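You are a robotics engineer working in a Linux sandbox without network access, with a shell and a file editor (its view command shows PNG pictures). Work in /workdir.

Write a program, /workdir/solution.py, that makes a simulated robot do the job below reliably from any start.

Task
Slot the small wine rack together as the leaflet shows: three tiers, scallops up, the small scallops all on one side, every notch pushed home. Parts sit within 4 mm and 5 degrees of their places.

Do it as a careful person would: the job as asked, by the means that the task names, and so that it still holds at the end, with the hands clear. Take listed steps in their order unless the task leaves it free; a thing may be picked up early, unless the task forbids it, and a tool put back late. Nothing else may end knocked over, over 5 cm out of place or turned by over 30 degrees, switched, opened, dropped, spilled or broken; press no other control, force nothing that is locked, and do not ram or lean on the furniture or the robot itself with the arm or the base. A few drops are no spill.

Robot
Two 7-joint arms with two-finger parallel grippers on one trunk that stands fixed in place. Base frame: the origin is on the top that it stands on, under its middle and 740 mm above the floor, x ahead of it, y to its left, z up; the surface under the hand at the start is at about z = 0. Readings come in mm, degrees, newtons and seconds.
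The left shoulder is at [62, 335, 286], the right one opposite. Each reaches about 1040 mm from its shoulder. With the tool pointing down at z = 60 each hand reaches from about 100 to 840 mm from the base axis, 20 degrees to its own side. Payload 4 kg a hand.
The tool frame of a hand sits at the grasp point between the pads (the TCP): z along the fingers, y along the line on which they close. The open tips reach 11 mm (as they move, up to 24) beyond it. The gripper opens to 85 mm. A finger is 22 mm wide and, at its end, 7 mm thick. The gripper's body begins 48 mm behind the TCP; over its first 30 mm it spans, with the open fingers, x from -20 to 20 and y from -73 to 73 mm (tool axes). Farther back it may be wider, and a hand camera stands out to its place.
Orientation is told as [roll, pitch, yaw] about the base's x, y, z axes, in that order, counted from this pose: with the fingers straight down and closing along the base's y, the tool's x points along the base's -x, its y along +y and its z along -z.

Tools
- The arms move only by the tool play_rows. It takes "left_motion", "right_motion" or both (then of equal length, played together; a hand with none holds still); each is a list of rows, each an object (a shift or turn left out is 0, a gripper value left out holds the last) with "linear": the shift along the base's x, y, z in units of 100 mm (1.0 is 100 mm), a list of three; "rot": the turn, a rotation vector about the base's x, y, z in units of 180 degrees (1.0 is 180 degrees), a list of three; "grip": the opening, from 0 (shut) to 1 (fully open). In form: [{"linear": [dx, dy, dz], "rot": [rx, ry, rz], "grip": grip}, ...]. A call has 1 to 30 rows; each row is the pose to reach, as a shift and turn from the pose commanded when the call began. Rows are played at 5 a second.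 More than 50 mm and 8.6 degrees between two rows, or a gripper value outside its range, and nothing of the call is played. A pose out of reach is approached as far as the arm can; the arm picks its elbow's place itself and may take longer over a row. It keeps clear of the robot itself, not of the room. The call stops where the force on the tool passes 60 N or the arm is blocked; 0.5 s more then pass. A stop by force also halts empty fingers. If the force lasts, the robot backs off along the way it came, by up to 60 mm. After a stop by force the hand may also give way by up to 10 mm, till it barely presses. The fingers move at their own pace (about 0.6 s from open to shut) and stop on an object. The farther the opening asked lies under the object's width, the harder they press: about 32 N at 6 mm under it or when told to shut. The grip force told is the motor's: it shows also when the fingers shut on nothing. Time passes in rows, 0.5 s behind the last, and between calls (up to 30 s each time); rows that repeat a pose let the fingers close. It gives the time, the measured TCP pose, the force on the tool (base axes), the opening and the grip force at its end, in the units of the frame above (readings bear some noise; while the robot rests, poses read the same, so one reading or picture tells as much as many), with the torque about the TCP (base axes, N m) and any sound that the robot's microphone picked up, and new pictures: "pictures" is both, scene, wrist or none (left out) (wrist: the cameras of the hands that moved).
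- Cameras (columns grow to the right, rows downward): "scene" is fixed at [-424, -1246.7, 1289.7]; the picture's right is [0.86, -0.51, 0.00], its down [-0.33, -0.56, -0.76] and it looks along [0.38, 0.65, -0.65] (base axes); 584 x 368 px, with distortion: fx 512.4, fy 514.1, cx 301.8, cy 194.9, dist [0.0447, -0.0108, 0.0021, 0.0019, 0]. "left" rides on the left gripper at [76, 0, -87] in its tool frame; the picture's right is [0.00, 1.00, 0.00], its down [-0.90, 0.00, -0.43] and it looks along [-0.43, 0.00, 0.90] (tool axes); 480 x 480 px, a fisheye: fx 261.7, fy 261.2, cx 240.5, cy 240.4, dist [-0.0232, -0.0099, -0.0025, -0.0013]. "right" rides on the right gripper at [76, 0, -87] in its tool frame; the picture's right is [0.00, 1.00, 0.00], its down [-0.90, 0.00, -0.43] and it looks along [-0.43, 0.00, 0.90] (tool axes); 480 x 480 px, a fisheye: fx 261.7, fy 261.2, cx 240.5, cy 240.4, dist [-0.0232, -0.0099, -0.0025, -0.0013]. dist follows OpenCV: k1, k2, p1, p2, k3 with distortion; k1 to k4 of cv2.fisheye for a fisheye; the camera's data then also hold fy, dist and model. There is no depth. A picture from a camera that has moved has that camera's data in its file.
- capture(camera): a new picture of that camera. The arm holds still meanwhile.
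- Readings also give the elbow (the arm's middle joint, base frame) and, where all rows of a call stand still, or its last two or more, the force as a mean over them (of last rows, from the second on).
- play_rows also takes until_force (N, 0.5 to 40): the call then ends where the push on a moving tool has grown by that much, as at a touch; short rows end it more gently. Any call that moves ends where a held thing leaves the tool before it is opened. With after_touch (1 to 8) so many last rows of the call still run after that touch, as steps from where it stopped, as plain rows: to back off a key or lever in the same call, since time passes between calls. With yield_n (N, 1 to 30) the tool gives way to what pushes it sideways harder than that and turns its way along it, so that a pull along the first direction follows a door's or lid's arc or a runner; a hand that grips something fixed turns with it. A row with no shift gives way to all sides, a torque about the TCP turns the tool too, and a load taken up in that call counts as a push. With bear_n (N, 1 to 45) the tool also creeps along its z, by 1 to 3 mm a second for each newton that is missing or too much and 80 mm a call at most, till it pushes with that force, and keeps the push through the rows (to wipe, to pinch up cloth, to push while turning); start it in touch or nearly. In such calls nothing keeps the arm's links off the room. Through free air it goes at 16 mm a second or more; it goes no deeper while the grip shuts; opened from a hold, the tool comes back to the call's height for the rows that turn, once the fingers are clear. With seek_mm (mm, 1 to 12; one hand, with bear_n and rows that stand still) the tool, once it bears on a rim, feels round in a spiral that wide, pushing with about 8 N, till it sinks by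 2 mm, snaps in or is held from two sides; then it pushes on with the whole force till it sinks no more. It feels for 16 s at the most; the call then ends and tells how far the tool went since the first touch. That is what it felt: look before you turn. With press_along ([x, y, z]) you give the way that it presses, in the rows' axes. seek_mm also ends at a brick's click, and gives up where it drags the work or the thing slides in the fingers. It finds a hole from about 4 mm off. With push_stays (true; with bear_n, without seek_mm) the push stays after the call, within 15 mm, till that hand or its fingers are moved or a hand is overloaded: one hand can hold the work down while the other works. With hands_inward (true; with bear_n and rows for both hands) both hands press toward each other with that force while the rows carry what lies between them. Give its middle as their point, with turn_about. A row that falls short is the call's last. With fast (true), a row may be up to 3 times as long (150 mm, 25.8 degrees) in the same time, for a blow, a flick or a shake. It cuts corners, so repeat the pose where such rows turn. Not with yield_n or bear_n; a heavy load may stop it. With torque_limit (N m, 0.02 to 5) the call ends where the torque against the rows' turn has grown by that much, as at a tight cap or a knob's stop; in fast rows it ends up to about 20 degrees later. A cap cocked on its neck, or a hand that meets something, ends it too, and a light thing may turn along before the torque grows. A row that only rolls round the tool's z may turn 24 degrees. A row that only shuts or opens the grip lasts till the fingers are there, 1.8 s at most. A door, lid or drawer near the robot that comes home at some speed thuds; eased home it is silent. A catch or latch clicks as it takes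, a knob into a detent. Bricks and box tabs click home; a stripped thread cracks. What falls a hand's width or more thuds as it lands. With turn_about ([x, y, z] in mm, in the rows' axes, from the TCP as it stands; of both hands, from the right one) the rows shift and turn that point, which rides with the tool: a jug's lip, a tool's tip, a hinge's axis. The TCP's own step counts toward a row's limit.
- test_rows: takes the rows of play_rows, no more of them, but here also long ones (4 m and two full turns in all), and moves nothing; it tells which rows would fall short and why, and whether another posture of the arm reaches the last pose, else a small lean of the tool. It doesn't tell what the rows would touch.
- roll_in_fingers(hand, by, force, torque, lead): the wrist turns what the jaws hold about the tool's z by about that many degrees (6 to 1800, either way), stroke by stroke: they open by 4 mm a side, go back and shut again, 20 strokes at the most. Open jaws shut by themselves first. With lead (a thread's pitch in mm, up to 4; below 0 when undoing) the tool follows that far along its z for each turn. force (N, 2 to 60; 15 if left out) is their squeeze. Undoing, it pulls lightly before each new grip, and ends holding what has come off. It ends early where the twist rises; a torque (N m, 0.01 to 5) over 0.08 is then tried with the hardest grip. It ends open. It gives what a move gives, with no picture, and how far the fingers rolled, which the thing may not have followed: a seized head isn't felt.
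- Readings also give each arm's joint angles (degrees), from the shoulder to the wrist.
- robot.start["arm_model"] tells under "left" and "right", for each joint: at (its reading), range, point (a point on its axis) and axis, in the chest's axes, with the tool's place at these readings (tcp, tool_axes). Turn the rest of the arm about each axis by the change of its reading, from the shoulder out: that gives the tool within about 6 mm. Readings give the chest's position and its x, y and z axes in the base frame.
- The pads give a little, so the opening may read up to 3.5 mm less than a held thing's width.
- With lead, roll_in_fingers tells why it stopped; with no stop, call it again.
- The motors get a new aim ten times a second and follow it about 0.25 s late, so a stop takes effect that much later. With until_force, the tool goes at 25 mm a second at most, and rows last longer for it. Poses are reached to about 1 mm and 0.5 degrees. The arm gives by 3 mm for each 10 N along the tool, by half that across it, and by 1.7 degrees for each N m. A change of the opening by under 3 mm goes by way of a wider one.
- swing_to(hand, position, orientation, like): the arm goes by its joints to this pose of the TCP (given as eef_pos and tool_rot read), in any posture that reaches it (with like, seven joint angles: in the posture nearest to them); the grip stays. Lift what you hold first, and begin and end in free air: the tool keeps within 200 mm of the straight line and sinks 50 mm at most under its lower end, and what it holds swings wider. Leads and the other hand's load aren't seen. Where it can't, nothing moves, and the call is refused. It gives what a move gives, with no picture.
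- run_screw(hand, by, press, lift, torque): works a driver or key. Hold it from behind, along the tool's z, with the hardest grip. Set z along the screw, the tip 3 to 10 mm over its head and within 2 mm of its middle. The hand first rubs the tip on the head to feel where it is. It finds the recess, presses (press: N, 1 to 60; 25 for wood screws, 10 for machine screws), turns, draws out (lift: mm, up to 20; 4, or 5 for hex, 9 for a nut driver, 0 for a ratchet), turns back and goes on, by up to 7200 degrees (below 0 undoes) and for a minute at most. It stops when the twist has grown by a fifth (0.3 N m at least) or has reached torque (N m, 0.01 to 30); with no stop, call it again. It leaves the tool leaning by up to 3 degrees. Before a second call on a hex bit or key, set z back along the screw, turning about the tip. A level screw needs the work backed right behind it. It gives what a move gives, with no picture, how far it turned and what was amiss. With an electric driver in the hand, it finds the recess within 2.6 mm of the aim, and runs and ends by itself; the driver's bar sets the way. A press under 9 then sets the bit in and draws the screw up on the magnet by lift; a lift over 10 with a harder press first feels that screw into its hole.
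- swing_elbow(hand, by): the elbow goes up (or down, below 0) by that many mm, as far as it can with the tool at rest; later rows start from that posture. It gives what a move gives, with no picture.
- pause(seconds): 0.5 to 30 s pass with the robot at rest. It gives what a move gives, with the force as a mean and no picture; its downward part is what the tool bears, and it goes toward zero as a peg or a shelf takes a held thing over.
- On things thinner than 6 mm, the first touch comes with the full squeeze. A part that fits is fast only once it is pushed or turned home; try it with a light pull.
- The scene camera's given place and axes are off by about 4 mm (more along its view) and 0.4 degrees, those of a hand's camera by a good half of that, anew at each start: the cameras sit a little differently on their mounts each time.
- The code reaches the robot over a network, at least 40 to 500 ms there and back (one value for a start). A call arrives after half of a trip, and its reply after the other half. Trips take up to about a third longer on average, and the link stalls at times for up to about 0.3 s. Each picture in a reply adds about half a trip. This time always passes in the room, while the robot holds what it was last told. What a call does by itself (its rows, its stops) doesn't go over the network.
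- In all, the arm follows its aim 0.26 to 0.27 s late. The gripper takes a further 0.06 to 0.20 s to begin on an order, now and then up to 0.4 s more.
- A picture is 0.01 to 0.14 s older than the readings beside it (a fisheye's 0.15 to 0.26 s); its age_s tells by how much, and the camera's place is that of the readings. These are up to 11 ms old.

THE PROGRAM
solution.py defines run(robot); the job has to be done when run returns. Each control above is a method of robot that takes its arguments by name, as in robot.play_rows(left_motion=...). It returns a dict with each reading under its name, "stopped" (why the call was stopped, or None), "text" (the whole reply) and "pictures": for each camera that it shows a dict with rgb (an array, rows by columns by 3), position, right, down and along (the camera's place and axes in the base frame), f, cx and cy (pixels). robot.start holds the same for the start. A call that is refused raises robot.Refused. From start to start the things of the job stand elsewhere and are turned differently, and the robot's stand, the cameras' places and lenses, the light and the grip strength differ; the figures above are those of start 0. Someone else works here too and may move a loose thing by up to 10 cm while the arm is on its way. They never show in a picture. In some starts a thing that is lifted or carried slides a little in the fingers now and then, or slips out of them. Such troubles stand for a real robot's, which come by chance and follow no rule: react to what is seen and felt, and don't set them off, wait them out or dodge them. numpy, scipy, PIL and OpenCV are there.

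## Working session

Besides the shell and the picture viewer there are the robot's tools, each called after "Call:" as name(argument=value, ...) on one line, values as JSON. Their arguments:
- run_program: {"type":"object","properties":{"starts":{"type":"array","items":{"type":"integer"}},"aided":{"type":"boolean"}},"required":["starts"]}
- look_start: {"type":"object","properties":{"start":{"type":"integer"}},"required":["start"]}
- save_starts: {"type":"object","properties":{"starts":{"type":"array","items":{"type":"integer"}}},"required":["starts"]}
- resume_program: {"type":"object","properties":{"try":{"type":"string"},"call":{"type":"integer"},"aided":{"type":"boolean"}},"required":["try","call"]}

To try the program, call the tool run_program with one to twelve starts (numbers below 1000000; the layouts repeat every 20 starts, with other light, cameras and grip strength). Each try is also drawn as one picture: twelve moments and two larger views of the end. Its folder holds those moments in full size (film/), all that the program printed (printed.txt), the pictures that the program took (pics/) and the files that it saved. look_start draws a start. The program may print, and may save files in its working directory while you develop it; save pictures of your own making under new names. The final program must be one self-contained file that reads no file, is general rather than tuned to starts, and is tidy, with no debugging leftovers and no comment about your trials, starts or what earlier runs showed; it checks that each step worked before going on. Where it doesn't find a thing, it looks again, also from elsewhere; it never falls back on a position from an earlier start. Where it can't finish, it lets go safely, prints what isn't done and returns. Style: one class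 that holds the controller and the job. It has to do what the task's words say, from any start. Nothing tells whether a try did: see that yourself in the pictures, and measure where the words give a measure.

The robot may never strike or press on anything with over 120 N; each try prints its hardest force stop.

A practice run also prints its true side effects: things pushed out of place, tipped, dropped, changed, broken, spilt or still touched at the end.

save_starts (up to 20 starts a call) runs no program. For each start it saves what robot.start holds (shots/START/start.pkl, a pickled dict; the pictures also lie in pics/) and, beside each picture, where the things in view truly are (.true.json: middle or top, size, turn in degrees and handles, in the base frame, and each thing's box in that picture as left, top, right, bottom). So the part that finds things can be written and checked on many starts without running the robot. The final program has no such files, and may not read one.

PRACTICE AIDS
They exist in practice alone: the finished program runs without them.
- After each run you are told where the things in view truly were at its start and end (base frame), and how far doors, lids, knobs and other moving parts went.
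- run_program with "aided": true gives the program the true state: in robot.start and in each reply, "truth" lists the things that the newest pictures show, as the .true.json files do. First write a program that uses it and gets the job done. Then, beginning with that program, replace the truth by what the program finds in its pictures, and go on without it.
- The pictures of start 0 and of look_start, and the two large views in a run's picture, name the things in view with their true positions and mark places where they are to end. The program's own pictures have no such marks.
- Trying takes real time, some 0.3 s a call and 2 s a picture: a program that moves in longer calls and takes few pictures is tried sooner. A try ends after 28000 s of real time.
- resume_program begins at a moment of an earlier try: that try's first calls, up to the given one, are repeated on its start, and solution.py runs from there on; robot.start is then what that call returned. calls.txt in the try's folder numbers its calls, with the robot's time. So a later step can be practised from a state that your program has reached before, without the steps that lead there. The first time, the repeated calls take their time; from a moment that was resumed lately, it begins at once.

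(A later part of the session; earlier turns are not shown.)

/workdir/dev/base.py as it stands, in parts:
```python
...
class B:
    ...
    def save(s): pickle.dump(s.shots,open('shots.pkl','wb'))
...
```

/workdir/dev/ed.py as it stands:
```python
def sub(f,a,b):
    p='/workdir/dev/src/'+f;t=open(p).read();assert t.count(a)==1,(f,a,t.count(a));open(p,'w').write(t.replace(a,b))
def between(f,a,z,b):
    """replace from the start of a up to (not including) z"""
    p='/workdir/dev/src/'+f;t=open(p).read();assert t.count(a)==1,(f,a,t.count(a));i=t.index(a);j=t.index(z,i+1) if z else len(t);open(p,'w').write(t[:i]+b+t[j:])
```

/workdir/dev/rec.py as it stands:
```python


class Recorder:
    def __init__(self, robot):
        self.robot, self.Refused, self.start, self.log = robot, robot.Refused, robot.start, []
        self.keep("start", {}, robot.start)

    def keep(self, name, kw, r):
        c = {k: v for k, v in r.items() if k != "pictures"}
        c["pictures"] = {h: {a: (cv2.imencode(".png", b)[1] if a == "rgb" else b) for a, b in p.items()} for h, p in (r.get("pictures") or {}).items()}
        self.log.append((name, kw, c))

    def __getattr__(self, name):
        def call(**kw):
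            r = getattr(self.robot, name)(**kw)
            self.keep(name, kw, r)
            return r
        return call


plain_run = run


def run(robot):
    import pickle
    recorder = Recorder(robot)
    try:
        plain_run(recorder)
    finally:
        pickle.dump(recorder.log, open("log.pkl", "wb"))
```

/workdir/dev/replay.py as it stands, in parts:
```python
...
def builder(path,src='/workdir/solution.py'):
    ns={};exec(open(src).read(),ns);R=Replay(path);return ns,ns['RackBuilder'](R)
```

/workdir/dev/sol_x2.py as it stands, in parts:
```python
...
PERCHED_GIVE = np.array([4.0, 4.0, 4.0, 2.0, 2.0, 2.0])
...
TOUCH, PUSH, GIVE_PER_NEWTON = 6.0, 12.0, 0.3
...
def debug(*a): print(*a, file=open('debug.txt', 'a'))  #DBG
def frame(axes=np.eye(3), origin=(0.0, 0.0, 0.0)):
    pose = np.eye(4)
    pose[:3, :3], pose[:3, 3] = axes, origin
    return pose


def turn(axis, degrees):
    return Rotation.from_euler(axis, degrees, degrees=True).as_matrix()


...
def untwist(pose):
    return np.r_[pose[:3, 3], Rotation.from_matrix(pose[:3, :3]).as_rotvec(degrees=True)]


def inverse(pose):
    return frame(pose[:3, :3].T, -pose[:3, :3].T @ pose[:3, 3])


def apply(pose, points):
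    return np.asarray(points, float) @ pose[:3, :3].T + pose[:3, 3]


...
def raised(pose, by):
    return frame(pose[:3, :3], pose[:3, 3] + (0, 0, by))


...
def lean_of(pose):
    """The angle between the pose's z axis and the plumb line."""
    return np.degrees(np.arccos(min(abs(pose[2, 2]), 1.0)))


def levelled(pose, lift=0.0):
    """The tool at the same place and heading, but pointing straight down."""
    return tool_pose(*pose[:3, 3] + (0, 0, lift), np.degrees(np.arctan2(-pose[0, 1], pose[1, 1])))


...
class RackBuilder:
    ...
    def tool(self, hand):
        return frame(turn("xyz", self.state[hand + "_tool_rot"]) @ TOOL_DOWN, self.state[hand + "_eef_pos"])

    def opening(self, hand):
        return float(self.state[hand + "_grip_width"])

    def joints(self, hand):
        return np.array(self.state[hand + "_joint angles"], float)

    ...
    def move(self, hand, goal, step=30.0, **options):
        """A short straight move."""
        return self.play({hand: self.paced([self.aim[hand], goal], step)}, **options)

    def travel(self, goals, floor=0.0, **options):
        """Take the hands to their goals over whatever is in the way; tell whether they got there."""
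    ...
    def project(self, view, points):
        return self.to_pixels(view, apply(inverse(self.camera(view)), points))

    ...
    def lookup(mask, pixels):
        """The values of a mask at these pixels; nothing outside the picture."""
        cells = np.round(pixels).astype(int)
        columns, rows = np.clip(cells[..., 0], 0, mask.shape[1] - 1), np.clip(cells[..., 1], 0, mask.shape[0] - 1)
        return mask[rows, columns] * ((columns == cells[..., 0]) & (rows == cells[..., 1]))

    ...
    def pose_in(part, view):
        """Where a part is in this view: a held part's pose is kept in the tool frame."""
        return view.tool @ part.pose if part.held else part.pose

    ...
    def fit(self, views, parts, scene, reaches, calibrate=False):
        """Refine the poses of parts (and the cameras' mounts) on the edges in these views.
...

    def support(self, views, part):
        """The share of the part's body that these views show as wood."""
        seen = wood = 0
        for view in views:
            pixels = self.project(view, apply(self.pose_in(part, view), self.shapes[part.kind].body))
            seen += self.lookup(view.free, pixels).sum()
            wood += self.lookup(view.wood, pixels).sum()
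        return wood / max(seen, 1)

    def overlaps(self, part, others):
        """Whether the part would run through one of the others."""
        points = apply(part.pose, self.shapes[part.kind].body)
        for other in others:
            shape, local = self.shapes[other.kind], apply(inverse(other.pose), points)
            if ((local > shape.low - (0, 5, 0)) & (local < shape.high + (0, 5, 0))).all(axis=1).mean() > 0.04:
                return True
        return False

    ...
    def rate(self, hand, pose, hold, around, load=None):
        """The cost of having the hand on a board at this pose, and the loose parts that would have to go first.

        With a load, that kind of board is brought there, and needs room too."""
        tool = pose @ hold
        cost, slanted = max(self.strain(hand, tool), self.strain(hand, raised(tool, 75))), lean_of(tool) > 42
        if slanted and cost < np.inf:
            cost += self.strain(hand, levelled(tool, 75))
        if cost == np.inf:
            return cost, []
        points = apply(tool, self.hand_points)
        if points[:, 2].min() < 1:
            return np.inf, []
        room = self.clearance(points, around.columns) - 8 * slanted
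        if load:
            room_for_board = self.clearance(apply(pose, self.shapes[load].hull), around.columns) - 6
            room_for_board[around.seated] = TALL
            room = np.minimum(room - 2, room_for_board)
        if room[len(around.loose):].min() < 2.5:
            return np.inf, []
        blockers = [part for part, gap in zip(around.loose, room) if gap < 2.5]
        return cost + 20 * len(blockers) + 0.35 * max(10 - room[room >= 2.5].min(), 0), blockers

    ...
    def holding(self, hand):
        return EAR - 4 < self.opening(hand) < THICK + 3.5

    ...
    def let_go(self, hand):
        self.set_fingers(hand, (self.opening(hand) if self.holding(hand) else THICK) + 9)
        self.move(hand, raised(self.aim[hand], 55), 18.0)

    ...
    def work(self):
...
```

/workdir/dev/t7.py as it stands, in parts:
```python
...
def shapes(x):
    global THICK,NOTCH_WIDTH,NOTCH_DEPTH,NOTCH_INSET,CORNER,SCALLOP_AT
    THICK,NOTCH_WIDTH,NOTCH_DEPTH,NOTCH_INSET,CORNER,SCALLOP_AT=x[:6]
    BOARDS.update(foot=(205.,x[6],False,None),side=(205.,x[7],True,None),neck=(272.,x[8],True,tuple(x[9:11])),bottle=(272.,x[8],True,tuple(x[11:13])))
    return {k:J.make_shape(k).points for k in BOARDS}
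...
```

```bash
cd /workdir/dev; cat src/50_job.py; cat x2.py; cat mktest.py; cat build.py
```

```text
    # ------------------------------------------------------------------ the job

    def survey(self, views=()):
        """Look the table over and find every part anew; what isn't found is looked for from elsewhere."""
        first, views = self.leaflet is None, list(views)
        floor = max([0 if first else 300] + [self.part_column(part.kind, part.pose)[-1] + 80 for part in self.parts])
        for stations in SWEEPS:
            views += self.sweep([(x, step, max(z, floor), yaw) for x, step, z, yaw in stations])
            leaflet = self.find_leaflet(views)
            self.leaflet = self.leaflet if leaflet is None else leaflet
            self.parts = self.find_parts(views, calibrate=first)
            debug('survey', self.state['time'], len(self.parts), [(p.kind[0], *np.round(p.pose[:2, 3]).astype(int).tolist()) for p in self.loose()], round(min([9] + [p.match for p in self.loose()]), 2))  #DBG
            if self.leaflet is not None and len(self.parts) == len(STOCK):
                break
        if self.leaflet is None:
            raise RuntimeError("the leaflet can't be found, so the hands can't keep clear of it")
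        self.in_doubt, self.just_surveyed = False, True

    def holding(self, hand):
        return EAR - 4 < self.opening(hand) < THICK + 3.5

    def pick(self, move):
        """Look at the part from above, take it, and tell whether it is in the hand."""
        hand, part, fallen = move.hand, move.part, lean_of(move.source) > 45
        part.pose, part.give = move.source, LYING_GIVE if fallen else STANDING_GIVE
        grip = part.pose @ move.hold
        over = raised(grip, max(TRAVEL_HEIGHT - grip[2, 3], 70))
        self.in_doubt = True
        if not self.travel({hand: over}, floor=TRAVEL_HEIGHT, opening=(EAR if fallen else THICK) + 9, pictures=True):
            return False
        view = self.look(hand)
        self.fit([view], [part], self.parts, (5, 3, 2))
        debug('  pick', self.state['time'], untwist(inverse(move.source) @ part.pose), round(part.match, 2), 'surprise', self.surprise(view))  #DBG
        if part.match < 0.45 or (self.surprise(view) > 400 and not self.just_surveyed):
            return False
        grip = entry = part.pose @ move.hold
        if self.clearance(apply(grip, self.hand_points), self.surroundings(hand, part).columns).min() < 1:
            self.in_doubt = False
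            return False
        if fallen:
            entry = part.pose @ frame(origin=(0, 0, -3 if move.hold[2, 3] < NOTCH_DEPTH else 3)) @ move.hold
        self.move(hand, raised(entry, max(self.part_column(part.kind, part.pose)[-1], 44) + 32 - entry[2, 3]))
        if self.move(hand, entry, 10.0, until_force=TOUCH) and (self.tool(hand) - entry)[2, 3] > 2.5:
            debug('  touched', untwist(inverse(entry) @ self.tool(hand)), self.state[hand + '_ft_force'])  #DBG
            self.move(hand, over)
            return False
        if fallen:
            self.settle(hand, grip)
        self.set_fingers(hand, 0, pictures=True)
        if not self.holding(hand):
            debug('  width', self.opening(hand))  #DBG
            self.let_go(hand)
            return False
        self.in_doubt = False
        part.held, part.hold, part.pose = hand, move.hold, inverse(self.tool(hand)) @ part.pose
        if not fallen:
            self.centre_in_fingers(part)
            self.calibrate_on(self.look(hand), part)
        return True

    def calibrate_on(self, view, part):
        """A board that is gripped but still stands on the table has a known pose: true up the camera on it."""
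        before = dict(self.mount), dict(self.fringe), self.mount_trust
        p0 = part.pose  #DBG
        part.give = FIRM_GIVE
        self.fit([view], [part], self.parts, (4, 3, 2), calibrate=True)
        debug('  calib', untwist(inverse(p0) @ part.pose)[0].round(1), round(part.match, 2), untwist(inverse(before[0][view.hand]) @ self.mount[view.hand]), round(self.fringe[view.hand], 2))  #DBG
        if part.match < 0.55:
            self.mount, self.fringe, self.mount_trust = before
        self.centre_in_fingers(part)

    @staticmethod
    def centre_in_fingers(part):
        """Between the pads a board can only shift and turn in its own plane."""
        part.pose = inverse(part.hold) @ twist(untwist(part.hold @ part.pose) * (1, 0, 1, 0, 1, 0))

    def follow_slide(self, view, part):
        """Measure how the part lies in the fingers now; tell whether it is still there and that is clear."""
        if not self.holding(part.held):
            return False
        before, part.give = part.pose, HELD_GIVE
        self.fit([view], [part], self.parts, (6, 4, 3, 2))
        if part.match < 0.55 or np.abs(untwist(inverse(before) @ part.pose)).max() > 6:
            debug('  first try', untwist(inverse(before) @ part.pose), round(part.match, 2))  #DBG
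            part.pose = before
            self.search([view], part, self.parts, np.arange(-28, 9, 4), np.arange(-16, 17, 4))
        slide = untwist(inverse(before) @ part.pose)
        debug('  held', slide, round(part.match, 2), part.expected, 'w', self.opening(part.held))  #DBG
        if np.abs(slide).max() < 0.7 or part.match < 0.4:
            part.pose = before
        self.centre_in_fingers(part)
        return part.match >= 0.4

    def let_go(self, hand):
        self.set_fingers(hand, (self.opening(hand) if self.holding(hand) else THICK) + 9)
        self.move(hand, raised(self.aim[hand], 55), 18.0)

    def supports(self, slot):
        return [other.part for other in self.slots if slot is not None and other.tier == slot.tier - 1]

    def seat(self, slot, target, views):
        """Where a board belongs, going by the notches of the two that carry it; None if they aren't there."""
        supports = self.supports(slot)
        olds = [p.pose for p in supports]  #DBG
        for part in supports:
            part.pose, part.give = upright(*part.pose[:2, 3], yaw_of(part.pose), LEVELS[slot.tier - 1]), RACK_GIVE
        self.fit(views, supports, self.parts, (4, 3, 2))
        notches = []
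        for part in supports:
            shape = self.shapes[part.kind]
            ends = apply(part.pose, corners(np.array([-1, 1]) * (shape.length / 2 - NOTCH_INSET), (0,), (shape.height - NOTCH_DEPTH,)))
            notches.append(ends[np.linalg.norm(ends - target[:3, 3], axis=1).argmin(), :2])
        line = (notches[0] - notches[1]) * np.sign((notches[0] - notches[1]) @ target[:2, 0])
        debug('  seat', [(untwist(inverse(o) @ p.pose)[[0, 1, 3, 5]], round(p.match, 2), p.expected) for o, p in zip(olds, supports)], 'span', round(np.linalg.norm(line), 2))  #DBG
        if sum(part.match * part.expected for part in supports) < 0.4 * sum(part.expected for part in supports):
            return None
        return upright(*np.mean(notches, axis=0), np.degrees(np.arctan2(line[1], line[0])), LEVELS[slot.tier])

    def misfit(self, kind, pose, target):
        """How far a board's notches are from their places, whichever way round: along, across and in height."""
        reach = self.shapes[kind].length / 2 - NOTCH_INSET
        ends = corners((-reach, reach), (0,), (0,))
        return np.min([np.abs(apply(inverse(way) @ pose, ends) - ends).max(axis=0) for way in both_ways(target)], axis=0)

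    def lower(self, hand, part, target, overlap):
        """Go down till the part touches, and push it into its notches if it has any to enter."""
        goal = target @ inverse(part.pose)
        free = self.settle(hand, raised(goal, overlap / 2 + 3))
        t0, e0 = self.state['time'], untwist(inverse(target) @ self.tool(hand) @ part.pose)  #DBG
        if free:
            self.move(hand, raised(goal, -5), 6.0, until_force=TOUCH)
        debug('  down', t0, e0[[0, 1, 5]], untwist(inverse(target) @ self.tool(hand) @ part.pose), self.state[hand + '_ft_force'])  #DBG
        if overlap and self.holding(hand):
            self.play({hand: [self.aim[hand]]}, rest=4, bear_n=PUSH, press_along=[0, 0, -1])
            debug('  bear', untwist(inverse(target) @ self.tool(hand) @ part.pose), self.state[hand + '_ft_force'], self.state[hand + '_moment'])  #DBG
        self.move(hand, raised(self.aim[hand], (self.tool(hand) - self.aim[hand])[2, 3]), pictures=True)

    def place(self, hand, part, target, slot):
        """Carry the held part to its target and set it down or slot it in; tell whether it is there."""
        overlap = OVERLAP if self.supports(slot) else 0.0
        if not self.travel({hand: raised(target @ inverse(part.pose), overlap + 50)}, pictures=True):
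            return False
        views = [self.look(hand)]
        if not self.follow_slide(views[0], part):
            return False
        for attempt, (along, across, yaw) in enumerate(NUDGES):
            if overlap:
                self.move(hand, raised(target @ inverse(part.pose), overlap + 12), 20.0, rest=1, pictures=True)
                views[1:] = [self.look(hand)]
                if not self.follow_slide(views[1], part):
                    return False
                target = self.seat(slot, target, views)
                if target is None:
                    return False
            self.lower(hand, part, target @ upright(along, across, yaw) if overlap else target, overlap)
            if not self.follow_slide(self.look(hand), part):
                return False
            misfit = self.misfit(part.kind, self.tool(hand) @ part.pose, target)
            debug('  misfit', self.state['time'], misfit)  #DBG
            exact = slot is not None and slot.tier == 0 and len(self.open_slots(["foot"])) == 1
            height = (self.tool(hand) @ part.pose - target)[2, 3]
            if abs(height) < 2.8 and misfit[2] < 5.0 and misfit[1] < (1.0 + 0.2 * attempt if exact else 5.0):
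                self.release(hand, part, slot, target[2, 3])
                return True
            self.move(hand, raised(self.aim[hand], 8 + overlap / 2), 8.0)
        return False

    def release(self, hand, part, slot, level):
        pose = self.tool(hand) @ part.pose
        part.held, part.slot, part.pose = None, slot, upright(*pose[:2, 3], yaw_of(pose), level)
        self.let_go(hand)
        if slot is not None:
            slot.part = part
            self.follow_site()

    def follow_site(self):
        """The rack stands where its first foot came to stand, and then where its topmost whole tier is."""
        filled = [slot for slot in self.slots if slot.part]
        pair = filled[:len(filled) // 2 * 2][-2:] or filled
        yaw = yaw_of(self.site)
        yaw += np.mean([wrap(yaw_of(slot.part.pose) - yaw_of(slot.local) - yaw, 180) for slot in pair])
        middle = np.mean([slot.part.pose[:3, 3] - turn("z", yaw) @ slot.local[:3, 3] for slot in pair], axis=0)
        self.site = upright(*middle[:2], yaw)

    def turn_over(self, move, stops):
        """Carry a board by its ear to its target, where the tool slants to set it down; tell whether it got there."""
        hand, part = move.hand, move.part
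        for stop in stops:
            if not (self.travel({hand: stop}, pictures=True) and self.holding(hand)):
                return False
            before, part.give = part.pose, PERCHED_GIVE  #DBG
            self.fit([self.look(hand)], [part], self.parts, (8, 6, 4, 3, 2))  #DBG
            debug('  RIGHT', self.state['time'], untwist(inverse(before) @ part.pose), round(part.match, 2), 'w', self.opening(hand), self.joints(hand), self.state[hand + '_ft_force'])  #DBG
            part.pose = before  #DBG
        self.put_down(part)
        self.travel({hand: stops[0]})
        self.in_doubt = True
        return True

    def carry_out(self, move):
        hand, part = move.hand, move.part
        debug('MOVE', self.state['time'], part.kind, hand, part.pose[:2, 3], '->', move.target[:3, 3], round(yaw_of(move.target)), 'slot' if move.slot else 'PARK', 'hold', move.hold[:3, 3], round(lean_of(move.source @ move.hold)), round(lean_of(move.target @ move.hold)), round(move.cost, 1))  #DBG
        source, target, fallen = move.source @ move.hold, move.target @ move.hold, lean_of(move.source) > 45
        stops = [levelled(target, 75), raised(target, 35)] if fallen else [raised(target, 75), target]
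        self.retire(HANDS[hand == "left"])
        self.ready_arm(hand, [raised(source, 75), source] + stops + stops[:1])
        if self.pick(move):
            self.move(hand, raised(self.aim[hand], 30), 15.0)
            if self.turn_over(move, stops) if fallen else self.place(hand, part, move.target, move.slot):
                self.just_surveyed = False
                return
            self.in_doubt = True
            debug('  PUTBACK', self.state['time'], self.holding(hand), self.tool(hand)[:3, 3])  #DBG
            if self.holding(hand):
                self.travel({hand: raised(move.source @ inverse(part.pose), 45)})
            self.put_down(part)
        self.failed_grips.append((hand, source))

    def put_down(self, part):
        """Stand a held part on what is under it, and let go; if it has left the fingers, its place isn't known."""
        hand = part.held
        if self.holding(hand):
            height = apply(self.tool(hand) @ part.pose, self.shapes[part.kind].hull)[:, 2].min()
            self.move(hand, raised(self.aim[hand], -height - 15), 6.0, until_force=TOUCH)
        if self.holding(hand):
            part.held, part.pose = None, self.tool(hand) @ part.pose
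        else:
            self.parts = [other for other in self.parts if other is not part]
        self.let_go(hand)

    def build(self):
        """Move by move; the table is surveyed again after any mishap, and once more to check the finished rack."""
        self.survey(self.find_wall())
        self.choose_site()
        for _ in range(MOST_MOVES):
            self.carry_out(self.next_move())
            if self.in_doubt or not self.open_slots(BOARDS):
                self.survey()
                if not self.open_slots(BOARDS):
                    return
        raise RuntimeError("too many moves went wrong")

    def work(self):
        np.set_printoptions(precision=1, suppress=True, linewidth=200, legacy='1.25')  #DBG
        try:
            self.build()
        except (RuntimeError, self.robot.Refused) as problem:
            debug('Not finished', problem)  #DBG
            print("Stopped:", problem)
        for part in [part for part in self.parts if part.held]:
            self.put_down(part)
        for hand in HANDS:
            self.retire(hand)
        missing = [f"{slot.kind} board of layer {slot.tier + 1}" for slot in self.slots if not slot.part]
        print("Not in place: " + ", ".join(missing) if missing else "The rack is complete.")
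        debug('done', self.state['time'], len(missing))  #DBG
class Test(RackBuilder):
    KINDS=['side','neck','foot']
    def topple(self,kind,sign,rng):
        best=None
        for part in self.loose():
            if part.kind==kind and lean_of(part.pose)<5:
                spots=[]
                for c,p,_ in self.free_spots(part,part.pose):
                    q=self.laid(kind,p@frame(origin=(0,-sign*(self.shapes[kind].height/2+8),0)))
                    cols=self.surroundings('left',part).columns
                    if self.clearance(apply(q,self.shapes[kind].hull),cols).min()>12 and q[0,3]<520 and q[1,3]>self.table_left-1080 and self.can_serve(kind,p,self.open_slots([kind])): spots.append((c+rng.random(),p,None))
                    if len(spots)>25: break
                best=self.best_move(part,spots,best.cost if best else 19) or best
        if best is None: debug('no topple',kind);return
        m=best;hand,part=m.hand,m.part;self.retire(HANDS[hand=='left']);self.ready_arm(hand,[m.source@m.hold,m.target@m.hold])
        if not self.pick(m): return
        self.move(hand,raised(self.aim[hand],30),15.0);self.travel({hand:raised(m.target@inverse(part.pose),30)})
        base=m.target if -10<wrap(yaw_of(m.target)+1)<170 else both_ways(m.target)[1]
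        T=base@frame(turn('x',sign*(22 if kind=='side' else 36)),(0,0,8 if kind!='foot' else 14))@inverse(base)@m.target
        self.move(hand,T@inverse(part.pose),10.0,rest=2)
        part.held=None;part.pose=self.laid(kind,base@frame(origin=(0,-sign*(self.shapes[kind].height/2+8),0)))
        self.set_fingers(hand,60);self.move(hand,raised(self.aim[hand],90),18.0)
        debug('TOPPLED',kind,part.pose[:3,3])
    def build(self):
        self.survey(self.find_wall());self.choose_site();rng=np.random.default_rng(int(self.table_left*7+self.tool('left')[0,3]*100))
        for k in self.KINDS: self.topple(k if k!='neck' else str(rng.choice(['neck','bottle'])),rng.choice([-1,1]),rng)
        self.survey()
        for _ in range(8):
            if all(lean_of(p.pose)<45 for p in self.loose()): break
            self.carry_out(self.next_move())
            if self.in_doubt: self.survey()
        raise RuntimeError('test over')
"""mktest.py file : solution.py = dev build with the work() of this file's class Test"""
import sys,subprocess
subprocess.run(['python','/workdir/dev/build.py'])
t=open('/workdir/solution.py').read()
t=t.replace('def run(robot):\n    RackBuilder(robot).work()',open(sys.argv[1]).read()+'\n\ndef run(robot):\n    Test(robot).work()')
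compile(t,'s','exec');open('/workdir/solution.py','w').write(t)
import glob,sys,re
S=sorted(glob.glob('/workdir/dev/src/*.py'))
t=open(S[0]).read()+'class RackBuilder:\n'+''.join(open(f).read() for f in S[1:])+'\n\ndef run(robot):\n    RackBuilder(robot).work()\n'
if 'final' in sys.argv: t=''.join(l for l in t.splitlines(True) if '#DBG' not in l); t=re.sub(r'\n{4,}','\n\n\n',t)
else: t+=open('/workdir/dev/rec.py').read()
compile(t,'s','exec');open('/workdir/solution.py','w').write(t);print(len(t.splitlines()),'lines')
```

```bash
cd /workdir/dev; cat ed.py; cat replay.py; cat t22.py; cat rec.py; cat ev.py; cat pics.py
```

```text
def sub(f,a,b):
    p='/workdir/dev/src/'+f;t=open(p).read();assert t.count(a)==1,(f,a,t.count(a));open(p,'w').write(t.replace(a,b))
def between(f,a,z,b):
    """replace from the start of a up to (not including) z"""
    p='/workdir/dev/src/'+f;t=open(p).read();assert t.count(a)==1,(f,a,t.count(a));i=t.index(a);j=t.index(z,i+1) if z else len(t);open(p,'w').write(t[:i]+b+t[j:])
"""Replay a run's log through the current source (replies are taken in order, whatever is asked)."""
import sys,pickle,cv2,numpy as np
class End(Exception): pass
class Replay:
    class Refused(Exception): pass
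        s.L=pickle.load(open(path+'/log.pkl','rb'));s.i=0;s.start=s.get()
    def get(s,name=None):
        if s.i>=len(s.L): raise End
        n,kw,c=s.L[s.i];s.i+=1
        if name and n!=name: print('DIVERGED at',s.i-1,n,name);raise End
        c=dict(c);c['pictures']={h:dict(p,rgb=cv2.imdecode(p['rgb'],1)) for h,p in c['pictures'].items()}
        return c
    def __getattr__(s,name): return lambda **kw: s.get(name)
def builder(path,src='/workdir/solution.py'):
    ns={};exec(open(src).read(),ns);R=Replay(path);return ns,ns['RackBuilder'](R)
from off import *
import off,time,replay
np.set_printoptions(precision=2,suppress=True,linewidth=200)
for run in ['013_start1','013_start2']:
    ns,B=replay.builder('/workdir/runs/'+run,'/workdir/dev/sol_x2.py');ns['debug']=lambda *a:None
    B=ns['Test'](B.robot);old=B.find_lying
    def fl(views,kinds,known):
        p=old(views,kinds,known)
        if p and p.kind=='side':
            out=[]
            for inset in (1.0,1.5):
                v=[]
                for z in (inset,101.6-inset):
                    pts=apply(p.pose,corners((inset-102.5,102.5-inset),(-8,0,8),(z,)));num=den=0
                    for w in views:
                        px=B.project(w,pts);ok=B.lookup(w.free,px);r=B.lookup(w.wood,px);num+=(r*ok).sum();den+=ok.sum()
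                    v.append(num/den)
                out.append(np.array(v))
            print(run,B.state['time'],p.pose[:3,2],round(p.match,2),'bottom,top',*out)
        return p
    B.find_lying=fl
    try: B.work()
    except replay.End: pass


class Recorder:
    def __init__(self, robot):
        self.robot, self.Refused, self.start, self.log = robot, robot.Refused, robot.start, []
        self.keep("start", {}, robot.start)

    def keep(self, name, kw, r):
        c = {k: v for k, v in r.items() if k != "pictures"}
        c["pictures"] = {h: {a: (cv2.imencode(".png", b)[1] if a == "rgb" else b) for a, b in p.items()} for h, p in (r.get("pictures") or {}).items()}
        self.log.append((name, kw, c))

    def __getattr__(self, name):
        def call(**kw):
            r = getattr(self.robot, name)(**kw)
            self.keep(name, kw, r)
            return r
        return call


plain_run = run


def run(robot):
    import pickle
    recorder = Recorder(robot)
    try:
        plain_run(recorder)
    finally:
        pickle.dump(recorder.log, open("log.pkl", "wb"))
import sys,glob,re,os,numpy as np
for d in sorted(glob.glob(f'/workdir/runs/{sys.argv[1]}_*'),key=lambda d:int(d.split('start')[1])):
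    f=d+'/debug.txt' if os.path.exists(d+'/debug.txt') else d+'/printed.txt'
    out=[];mv=''
    for l in open(f):
        l=l.rstrip()
        if l.startswith('  ASTRAY') and np.abs(np.array(l[l.index('[')+1:l.index(']')].split(),float)).max()<7: continue
        if l.startswith('MOVE'):
            mv=' '.join(l.split()[1:4])
            if 'PARK' in l: out.append('park')
        elif l.startswith('  held'):
            v=np.array(l[l.index('[')+1:l.index(']')].split(),float)
            if abs(v).max()>2.5: out.append(f'slide({mv}: {v[[0,2,4]]})')
        elif l.startswith('  misfit'):
            v=np.array(l[l.index('[')+1:l.index(']')].split(),float)
            if v[2]>5: out.append(f'stuck({mv})')
        elif l.startswith('  pick'):
            if int(l.split()[-1])>200 or float(l.split()[-3])<.6: out.append(f'pick?({mv} {l.split()[-3]} {l.split()[-1]})')
        elif l.startswith('  UNWOUND'): out.append('u')
        elif l.startswith('survey'): out.append('S'+l.split()[2])
        elif l.startswith('  STOP'): out.append(f'STOP({mv} {l[7:70]})')
        elif l.split()[0] in('RACK','ASTRAY','width','touched','PUTBACK','ROUTE','Not','done','FALLEN','RIGHT') or l.startswith('The'): out.append(l.strip()[:90])
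    print(d.split('start')[1],' | '.join(out))
"""pics.py RUN t1 t2 ... : wrist pictures at these times, side by side"""
import sys,pickle,cv2,numpy as np
from PIL import Image
L=pickle.load(open('/workdir/runs/'+sys.argv[1]+'/log.pkl','rb'));ims=[];t=0
want=[float(a) for a in sys.argv[2:]]
for n,kw,c in L:
    t=c.get('time',t)
    if any(abs(t-w)<.06 for w in want):
        for h,p in c['pictures'].items():
            if h=='scene': continue
            im=(255*(cv2.imdecode(p['rgb'],1)/255.)**.7).astype(np.uint8);cv2.putText(im,f'{t} {h}',(5,15),0,.5,(255,255,0));ims.append(im)
while len(ims)%3 and len(ims)>3: ims.append(0*ims[0])
Image.fromarray(np.vstack([np.hstack(ims[i:i+3]) for i in range(0,len(ims),3)])).save('/workdir/view/a.png')
```

```bash
cd /workdir/dev; python - <<'E'
from ed import *
between('50_job.py','    def turn_over(self, move, stops):','    def carry_out','''    def follow_swing(self, view, part):
        """A board held by its ear swings between the pads: measure how it hangs, and tell whether that is clear."""
        pivot, before, part.give, fits = frame(origin=(0, 0, 18)), part.pose, PERCHED_GIVE, []
        for angle in np.arange(-70, 71, 7):
            part.pose = pivot @ frame(turn("y", angle)) @ inverse(pivot) @ before
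            self.fit([view], [part], self.parts, (8, 6, 4, 3, 2))
            fits.append((part.match * part.expected / (part.expected + 20), part.pose))
        match, pose = max(fits, key=lambda fit: fit[0])
        clear = match > 0.35 and self.holding(part.held)
        debug('  RIGHT', self.state['time'], untwist(inverse(before) @ pose), round(match, 2), 'w', self.opening(part.held), self.joints(part.held), np.array([f[0] for f in fits]) * 10)  #DBG
        part.pose = pose if clear else before
        return clear

    def turn_over(self, move):
        """Carry a board by its ear to its target, where the tool slants to set it down; tell whether it got there."""
        hand, part = move.hand, move.part
        self.move(hand, raised(self.aim[hand], self.shapes[part.kind].height), 15.0, rest=1, pictures=True)
        if not self.follow_swing(self.look(hand), part):
            return False
        goal = move.target @ (inverse(part.pose) if lean_of(move.target) < 45 else move.hold)
        over = levelled(goal, max(75, self.shapes[part.kind].height + 30 - goal[2, 3]))
        if not (self.travel({hand: over}) and self.holding(hand)):
            return False
        if lean_of(move.target) < 45:
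            for _ in range(2):
                self.move(hand, raised(move.target @ inverse(part.pose), 25), rest=1, pictures=True)
                if not self.follow_swing(self.look(hand), part):
                    return False
            goal = move.target @ inverse(part.pose)
        self.move(hand, frame(goal[:3, :3], np.r_[goal[:2, 3], self.aim[hand][2, 3]]))
        self.move(hand, raised(goal, -10), 6.0, until_force=TOUCH / 2)
        debug('  SET', untwist(inverse(move.target) @ self.tool(hand) @ part.pose), self.state[hand + '_ft_force'], self.state['stopped'])  #DBG
        part.held, part.pose, self.in_doubt = None, move.target, True
        self.let_go(hand)
        self.move(hand, levelled(self.aim[hand], 20))
        return True

''')
sub('50_job.py','self.turn_over(move, stops) if','self.turn_over(move) if')
sub('40_plan.py','''        points = apply(tool, self.hand_points)
        if points''','''        points = np.vstack([apply(way, self.hand_points) for way in [tool] + [levelled(tool)] * int(slanted)])
        if points''')
between('35_find.py','    def support(self, views, part):','    def overlaps','''    def support(self, views, part, points=None):
        """The share of the part's body, or of these points of it, that the views show as wood."""
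        seen = wood = 0
        for view in views:
            pixels = self.project(view, apply(self.pose_in(part, view), self.shapes[part.kind].body if points is None else points))
            seen += self.lookup(view.free, pixels).sum()
            wood += self.lookup(view.wood, pixels).sum()
        return wood / max(seen, 1)

''')
E
python build.py; cp /workdir/solution.py new.py
cat > t23.py <<'E'
import replay,numpy as np,cv2
from PIL import Image
np.set_printoptions(precision=1,suppress=True,linewidth=200)
N={};exec(open('new.py').read(),N);N['debug']=print
ims=[]
for run in ['013_start1','013_start2']:
    ns,B=replay.builder('/workdir/runs/'+run,'/workdir/dev/sol_x2.py');ns['debug']=lambda *a:None
    B=ns['Test'](B.robot);old=B.look
    def look(hand):
        v=old(hand)
        for p in B.parts:
            if p.held==hand and B.opening(hand)<16.5:
                keep=p.pose,p.give;print(run,p.kind);N['RackBuilder'].follow_swing(B,v,p)
                im=(255*(v.image/255)**.7).astype(np.uint8)
                for x,y in B.project(v,N['apply'](B.pose_in(p,v),B.shapes[p.kind].points)): cv2.circle(im,(int(x),int(y)),1,(0,255,0),-1)
                cv2.putText(im,f'{B.state["time"]}',(5,15),0,.5,(255,255,0));ims.append(cv2.resize(im,(360,360)))
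                p.pose,p.give=keep
        return v
    B.look=look
    try: B.work()
    except replay.End: pass
ims=ims[:16]
while len(ims)%4: ims.append(0*ims[0])
Image.fromarray(np.vstack([np.hstack(ims[i:i+4]) for i in range(0,len(ims),4)])).save('/workdir/view/a.png')
E
time python t23.py
```

```text
1549 lines
013_start1 side
  RIGHT 157.8 [-2.  -5.8  6.  12.7 -0.2  1.8] 0.56 w 15.2 [ -4.   24.6  40.9 127.1 -27.1  37.3 -25.4] [2.3 2.  1.3 1.1 2.1 1.4 2.8 2.5 2.5 4.2 2.8 3.7 5.6 3.5 3.5 3.8 2.9 2.9 3.1 1.6 1.8]
013_start1 side
  RIGHT 160.5 [-1.7 -6.5  5.4 12.4 -0.5  2.3] 0.48 w 15.8 [-31.1  43.5  30.7 110.9 -39.1  65.6  -2.7] [1.  1.1 1.  0.5 0.4 0.5 2.6 2.6 2.7 3.9 3.8 2.5 4.8 3.5 3.3 3.8 1.  0.7 3.  1.7 1.9]
013_start1 side
  RIGHT 228.1 [ -1.4 -46.8  11.9 -26.8  -0.   -2.5] 0.73 w 15.3 [  7.9  25.4  38.7 103.4 -18.4  57.5 -52.1] [1.1 2.3 2.4 2.4 2.8 7.1 7.3 2.5 3.1 2.9 3.2 3.5 3.2 3.9 3.7 3.8 1.2 3.4 0.  0.3 1.2]
013_start1 side
  RIGHT 231.9 [ -4.3 -43.6   6.6 -25.7   2.2  -1.3] 0.71 w 15.3 [-42.6  62.2   9.2  75.6 -45.2 106.1 -23.7] [1.1 1.  1.1 1.4 2.7 3.1 7.1 6.7 1.9 1.5 1.4 1.5 1.1 1.1 1.  1.2 0.4 0.4 0.  0.4 0.9]
013_start1 side
  RIGHT 314.8 [  3.7 -31.2   1.3 -13.7  -2.    5.3] 0.59 w 15.6 [ -5.   38.9   3.1  71.9  -2.4  69.2 -81.7] [0.3 1.3 1.1 1.7 1.1 1.  0.9 1.  2.5 2.6 2.6 4.4 5.9 5.7 3.7 0.6 0.6 0.8 0.6 1.5 0.6]
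013_start1 side
  RIGHT 317.9 [ -6.9 -38.1   2.  -19.3  -2.    2.8] 0.44 w 15.6 [  29.6   54.    23.7   75.9   31.6   69.1 -118.6] [0.5 0.5 0.3 0.5 0.3 0.3 2.1 2.  2.5 2.3 2.4 3.  3.8 4.4 3.2 1.8 2.  1.4 1.6 1.6 1.8]
013_start1 neck
  RIGHT 386.9 [-0.6 -1.   0.7  0.5  0.3  0.4] 0.71 w 14.5 [-24.2  31.4   0.7 107.2  -0.6  41.5 -64.7] [1.1 1.4 2.6 2.7 3.3 3.2 3.  3.9 4.3 6.5 7.1 7.1 4.6 3.9 3.  0.8 1.  1.6 0.7 1.  0.9]
013_start1 neck
  RIGHT 388.9 [-0.6 -0.8  0.6  0.8  0.3  0.4] 0.71 w 14.5 [-24.   35.7   0.9 109.   -0.9  35.4 -64.5] [1.1 2.3 3.4 2.8 3.3 3.2 3.6 4.2 4.3 6.2 7.1 6.8 4.6 3.2 3.5 2.1 2.1 1.6 0.5 0.9 0.4]
013_start1 neck
  RIGHT 476.5 [ -1.3 -12.6  -1.4  13.5  -1.7  -8.7] 0.69 w 15.1 [ 36.1  19.8  78.1 139.  -30.2  40.6 -69.8] [0.7 0.7 0.5 0.4 0.6 0.8 0.9 3.  2.6 4.1 3.6 6.6 6.9 2.3 2.6 2.3 2.3 2.  2.  1.8 0.3]
013_start1 neck
  RIGHT 480.2 [-1.6  5.5 -4.9 -0.1  2.2 -2.1] 0.3 w 15.1 [-61.5  53.6  31.5 135.8 -59.4  78.   19.2] [0.8 1.  1.1 0.9 1.3 0.9 1.1 1.3 1.1 2.9 3.  2.6 2.7 1.1 2.1 2.7 2.2 0.8 1.1 1.1 1.1]
013_start1 side
  RIGHT 550.9 [ -5.  -56.6  15.6 -32.8   2.3  -2.6] 0.7 w 15.4 [  3.2  40.   21.5  72.5 -14.5  69.9 -71.5] [2.3 1.6 1.5 2.8 7.  6.8 6.7 2.6 1.9 2.7 2.6 2.7 2.8 2.8 3.1 3.4 3.2 3.1 3.2 2.9 2.8]
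013_start1 side
  RIGHT 554.4 [ -6.3 -53.5  12.7 -32.    3.4  -1.8] 0.71 w 15.6 [-32.2  65.6  -0.3  54.3 -47.6  98.5 -48.2] [1.5 1.4 1.2 2.6 2.8 7.1 6.9 3.3 1.9 2.1 1.9 2.  2.4 2.8 3.2 3.2 3.3 3.3 3.3 2.8 0.8]
013_start1 side
  RIGHT 630.1 [  4.3 -71.   29.6 -44.9  -1.7   1.5] 0.73 w 15.1 [-16.2  44.7 -51.6  79.3  35.2  72.4  97.2] [1.2 2.8 2.8 7.3 7.3 2.5 2.8 2.3 1.5 2.5 2.4 2.5 2.7 2.9 3.1 3.2 3.2 3.5 3.  3.  3. ]
013_start1 side
  RIGHT 634.8 [  5.7 -70.8  27.3 -44.   -2.8   1.2] 0.71 w 15.1 [ 23.5  48.9 -27.7 108.1  87.7  80.5  27.6] [2.1 1.6 3.1 3.  7.1 2.8 2.3 2.3 1.2 2.4 2.1 2.2 2.3 2.5 2.6 2.9 3.  3.  2.8 2.5 2.9]
013_start1 side
  RIGHT 706.6 [ -9.3 -46.2   6.5 -23.8   3.2  -6.6] 0.67 w 15.6 [ 11.   35.2  26.1  83.1 -16.1  65.3 -72.3] [1.3 1.8 1.9 1.7 2.5 2.6 6.7 2.5 1.2 2.5 2.6 2.9 3.1 3.1 3.6 3.1 3.3 3.3 3.3 3.1 2. ]
013_start1 side
  RIGHT 710.1 [-11.5 -34.   -2.  -18.3   5.5  -3.6] 0.69 w 15.6 [-28.7  58.7   4.5  71.4 -50.7  93.1 -39.3] [1.  1.5 2.5 1.1 0.9 0.8 2.7 6.9 2.  0.8 0.6 1.3 1.4 1.4 1.1 1.3 1.2 1.1 1.1 1.1 1.2]
Stopped: test over
Not in place: foot board of layer 1, foot board of layer 1, neck board of layer 2, bottle board of layer 2, side board of layer 3, side board of layer 3, neck board of layer 4, bottle board of layer 4, side board of layer 5, side board of layer 5, neck board of layer 6, bottle board of layer 6
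013_start2 side
  RIGHT 181.6 [ -2.4 -37.9   4.6 -19.8   1.5  -3.2] 0.55 w 15.3 [-21.1  47.2  11.1  56.3  -8.7  77.2  75.3] [0.3 1.3 0.5 0.7 0.9 0.9 2.2 1.8 2.  3.3 3.6 3.8 5.2 5.5 3.8 2.9 2.7 2.2 2.  1.7 2.1]
013_start2 side
  RIGHT 185.1 [ -1.4 -37.4   2.9 -19.9   2.9  -2.5] 0.58 w 15.3 [-55.1  53.5 -13.6  75.2 -45.1  62.9 117.1] [0.  0.3 0.5 0.6 0.6 0.6 2.4 2.  2.  2.7 2.5 2.8 5.  5.8 3.8 2.9 2.  1.8 2.1 1.9 1.7]
013_start2 side
  RIGHT 269.9 [  4.6 -65.8  22.9 -39.3  -2.    2.3] 0.76 w 15.1 [-12.2  21.6  20.  104.5  -8.9  55.6 -54. ] [1.  1.4 2.9 7.6 7.6 7.6 2.8 2.7 2.1 2.1 1.9 2.1 2.2 2.4 2.3 2.8 3.  3.1 2.2 2.3 2.3]
013_start2 side
  RIGHT 273.9 [  6.1 -64.   19.7 -38.   -3.2   1.9] 0.74 w 15.1 [-47.3  56.3   7.4  77.2 -36.9 100.8 -23.8] [0.4 0.4 0.8 2.1 7.4 7.4 3.  2.6 1.9 2.5 2.3 2.2 2.4 2.5 2.8 2.6 2.5 2.6 2.4 2.3 2.4]
013_start2 side
  RIGHT 363.9 [  0.1 -38.3   2.1 -19.6   2.   -3.4] 0.52 w 15.6 [-26.4  42.1   1.6  66.4  -1.1  71.5  73.2] [0.2 1.  0.6 0.9 0.5 0.6 1.7 2.2 2.4 2.8 2.8 2.9 5.1 5.2 3.9 2.5 2.5 1.9 1.8 1.8 1.9]
013_start2 side
  RIGHT 367.8 [ -3.4 -27.7  -3.4 -13.7   2.7  -2.9] 0.5 w 15.6 [-64.5  52.6 -24.3  81.1 -36.7  58.4 116.1] [0.5 0.7 0.3 1.2 0.9 1.3 2.3 2.1 2.  2.5 2.8 3.4 5.  4.6 3.8 2.7 2.9 2.  2.  1.5 1.6]
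013_start2 side
  RIGHT 457.4 [  7.5 -56.6  13.2 -31.   -3.    3.4] 0.7 w 15.6 [-38.9  21.7 -19.2 104.8   8.4  55.1 -73.6] [1.  0.9 2.3 2.4 7.  7.  6.9 2.3 2.2 2.4 2.2 2.3 2.4 2.5 2.8 3.2 3.2 3.2 3.3 3.2 2.3]
013_start2 side
  RIGHT 461.3 [  9.1 -52.9   9.  -28.9  -4.3   2.5] 0.69 w 15.6 [-64.9  59.2 -28.4  79.8 -18.   88.2 -42.5] [0.2 0.4 1.8 1.8 0.8 4.2 6.9 0.8 1.8 1.8 2.3 2.1 2.3 2.4 2.8 2.8 2.4 3.  2.3 0.3 0.2]
013_start2 side
  RIGHT 548.2 [ -2.6 -37.9   3.3 -19.8   1.9  -3.2] 0.51 w 15.8 [-23.5  41.7   7.8  67.2  -5.4  71.3  76.1] [0.7 0.9 0.4 0.4 0.5 0.3 0.5 2.  2.  3.2 3.  3.7 4.8 5.1 4.2 3.1 2.5 1.7 2.  1.7 2.1]
013_start2 side
  RIGHT 551.7 [ -3.3 -27.7  -1.6 -14.1   2.9  -2.8] 0.56 w 15.8 [-60.3  50.8 -16.1  82.3 -43.6  61.1 120.8] [0.5 0.5 0.8 0.9 1.  1.1 2.6 2.  2.4 2.4 3.2 3.4 5.6 5.4 3.8 2.8 2.1 1.8 1.8 2.  1.5]
013_start2 side
  RIGHT 647.3 [  5.6 -60.4  17.3 -35.2  -2.2   2.5] 0.73 w 15.0 [-39.   21.4 -19.4 105.2   8.5  54.8 -73.8] [1.8 2.  2.5 2.4 7.2 7.3 3.  2.6 2.  2.3 2.1 2.1 2.5 2.4 2.8 3.1 3.2 3.2 3.4 2.3 2.2]
013_start2 side
  RIGHT 651.3 [  6.5 -58.7  14.5 -34.   -3.1   1.9] 0.76 w 15.5 [-65.1  59.  -28.8  79.9 -17.7  88.1 -42.8] [0.4 0.5 1.7 1.7 4.3 7.6 7.6 2.3 1.7 1.9 1.8 2.1 2.3 2.3 2.4 2.5 2.6 2.4 2.4 2.2 2.3]
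013_start2 side
  RIGHT 819.9 [ 0.9  0.9 -1.1 21.8 -0.6 -0.4] 0.71 w 15.2 [-11.4  43.1  38.9  92.  -30.9  56.4 -29.9] [0.  0.  0.3 0.3 0.2 0.4 2.7 2.5 2.1 2.3 2.4 2.6 6.6 7.1 5.8 6.1 2.3 1.6 1.4 1.6 1.4]
013_start2 side
  RIGHT 823.0 [-0.7  4.4 -6.9 27.4 -1.1 -0.9] 0.54 w 15.2 [-34.1  58.6  26.7  70.1 -39.6  85.1 -21.9] [0.  0.  0.5 0.1 0.6 0.3 2.3 2.3 2.  2.1 2.2 3.5 5.2 4.1 5.4 2.5 1.3 1.2 1.2 1.1 1.3]
Stopped: test over
Not in place: foot board of layer 1, foot board of layer 1, neck board of layer 2, bottle board of layer 2, side board of layer 3, side board of layer 3, neck board of layer 4, bottle board of layer 4, side board of layer 5, side board of layer 5, neck board of layer 6, bottle board of layer 6
real	5m29.589s
user	5m21.777s
sys	0m6.673s
```

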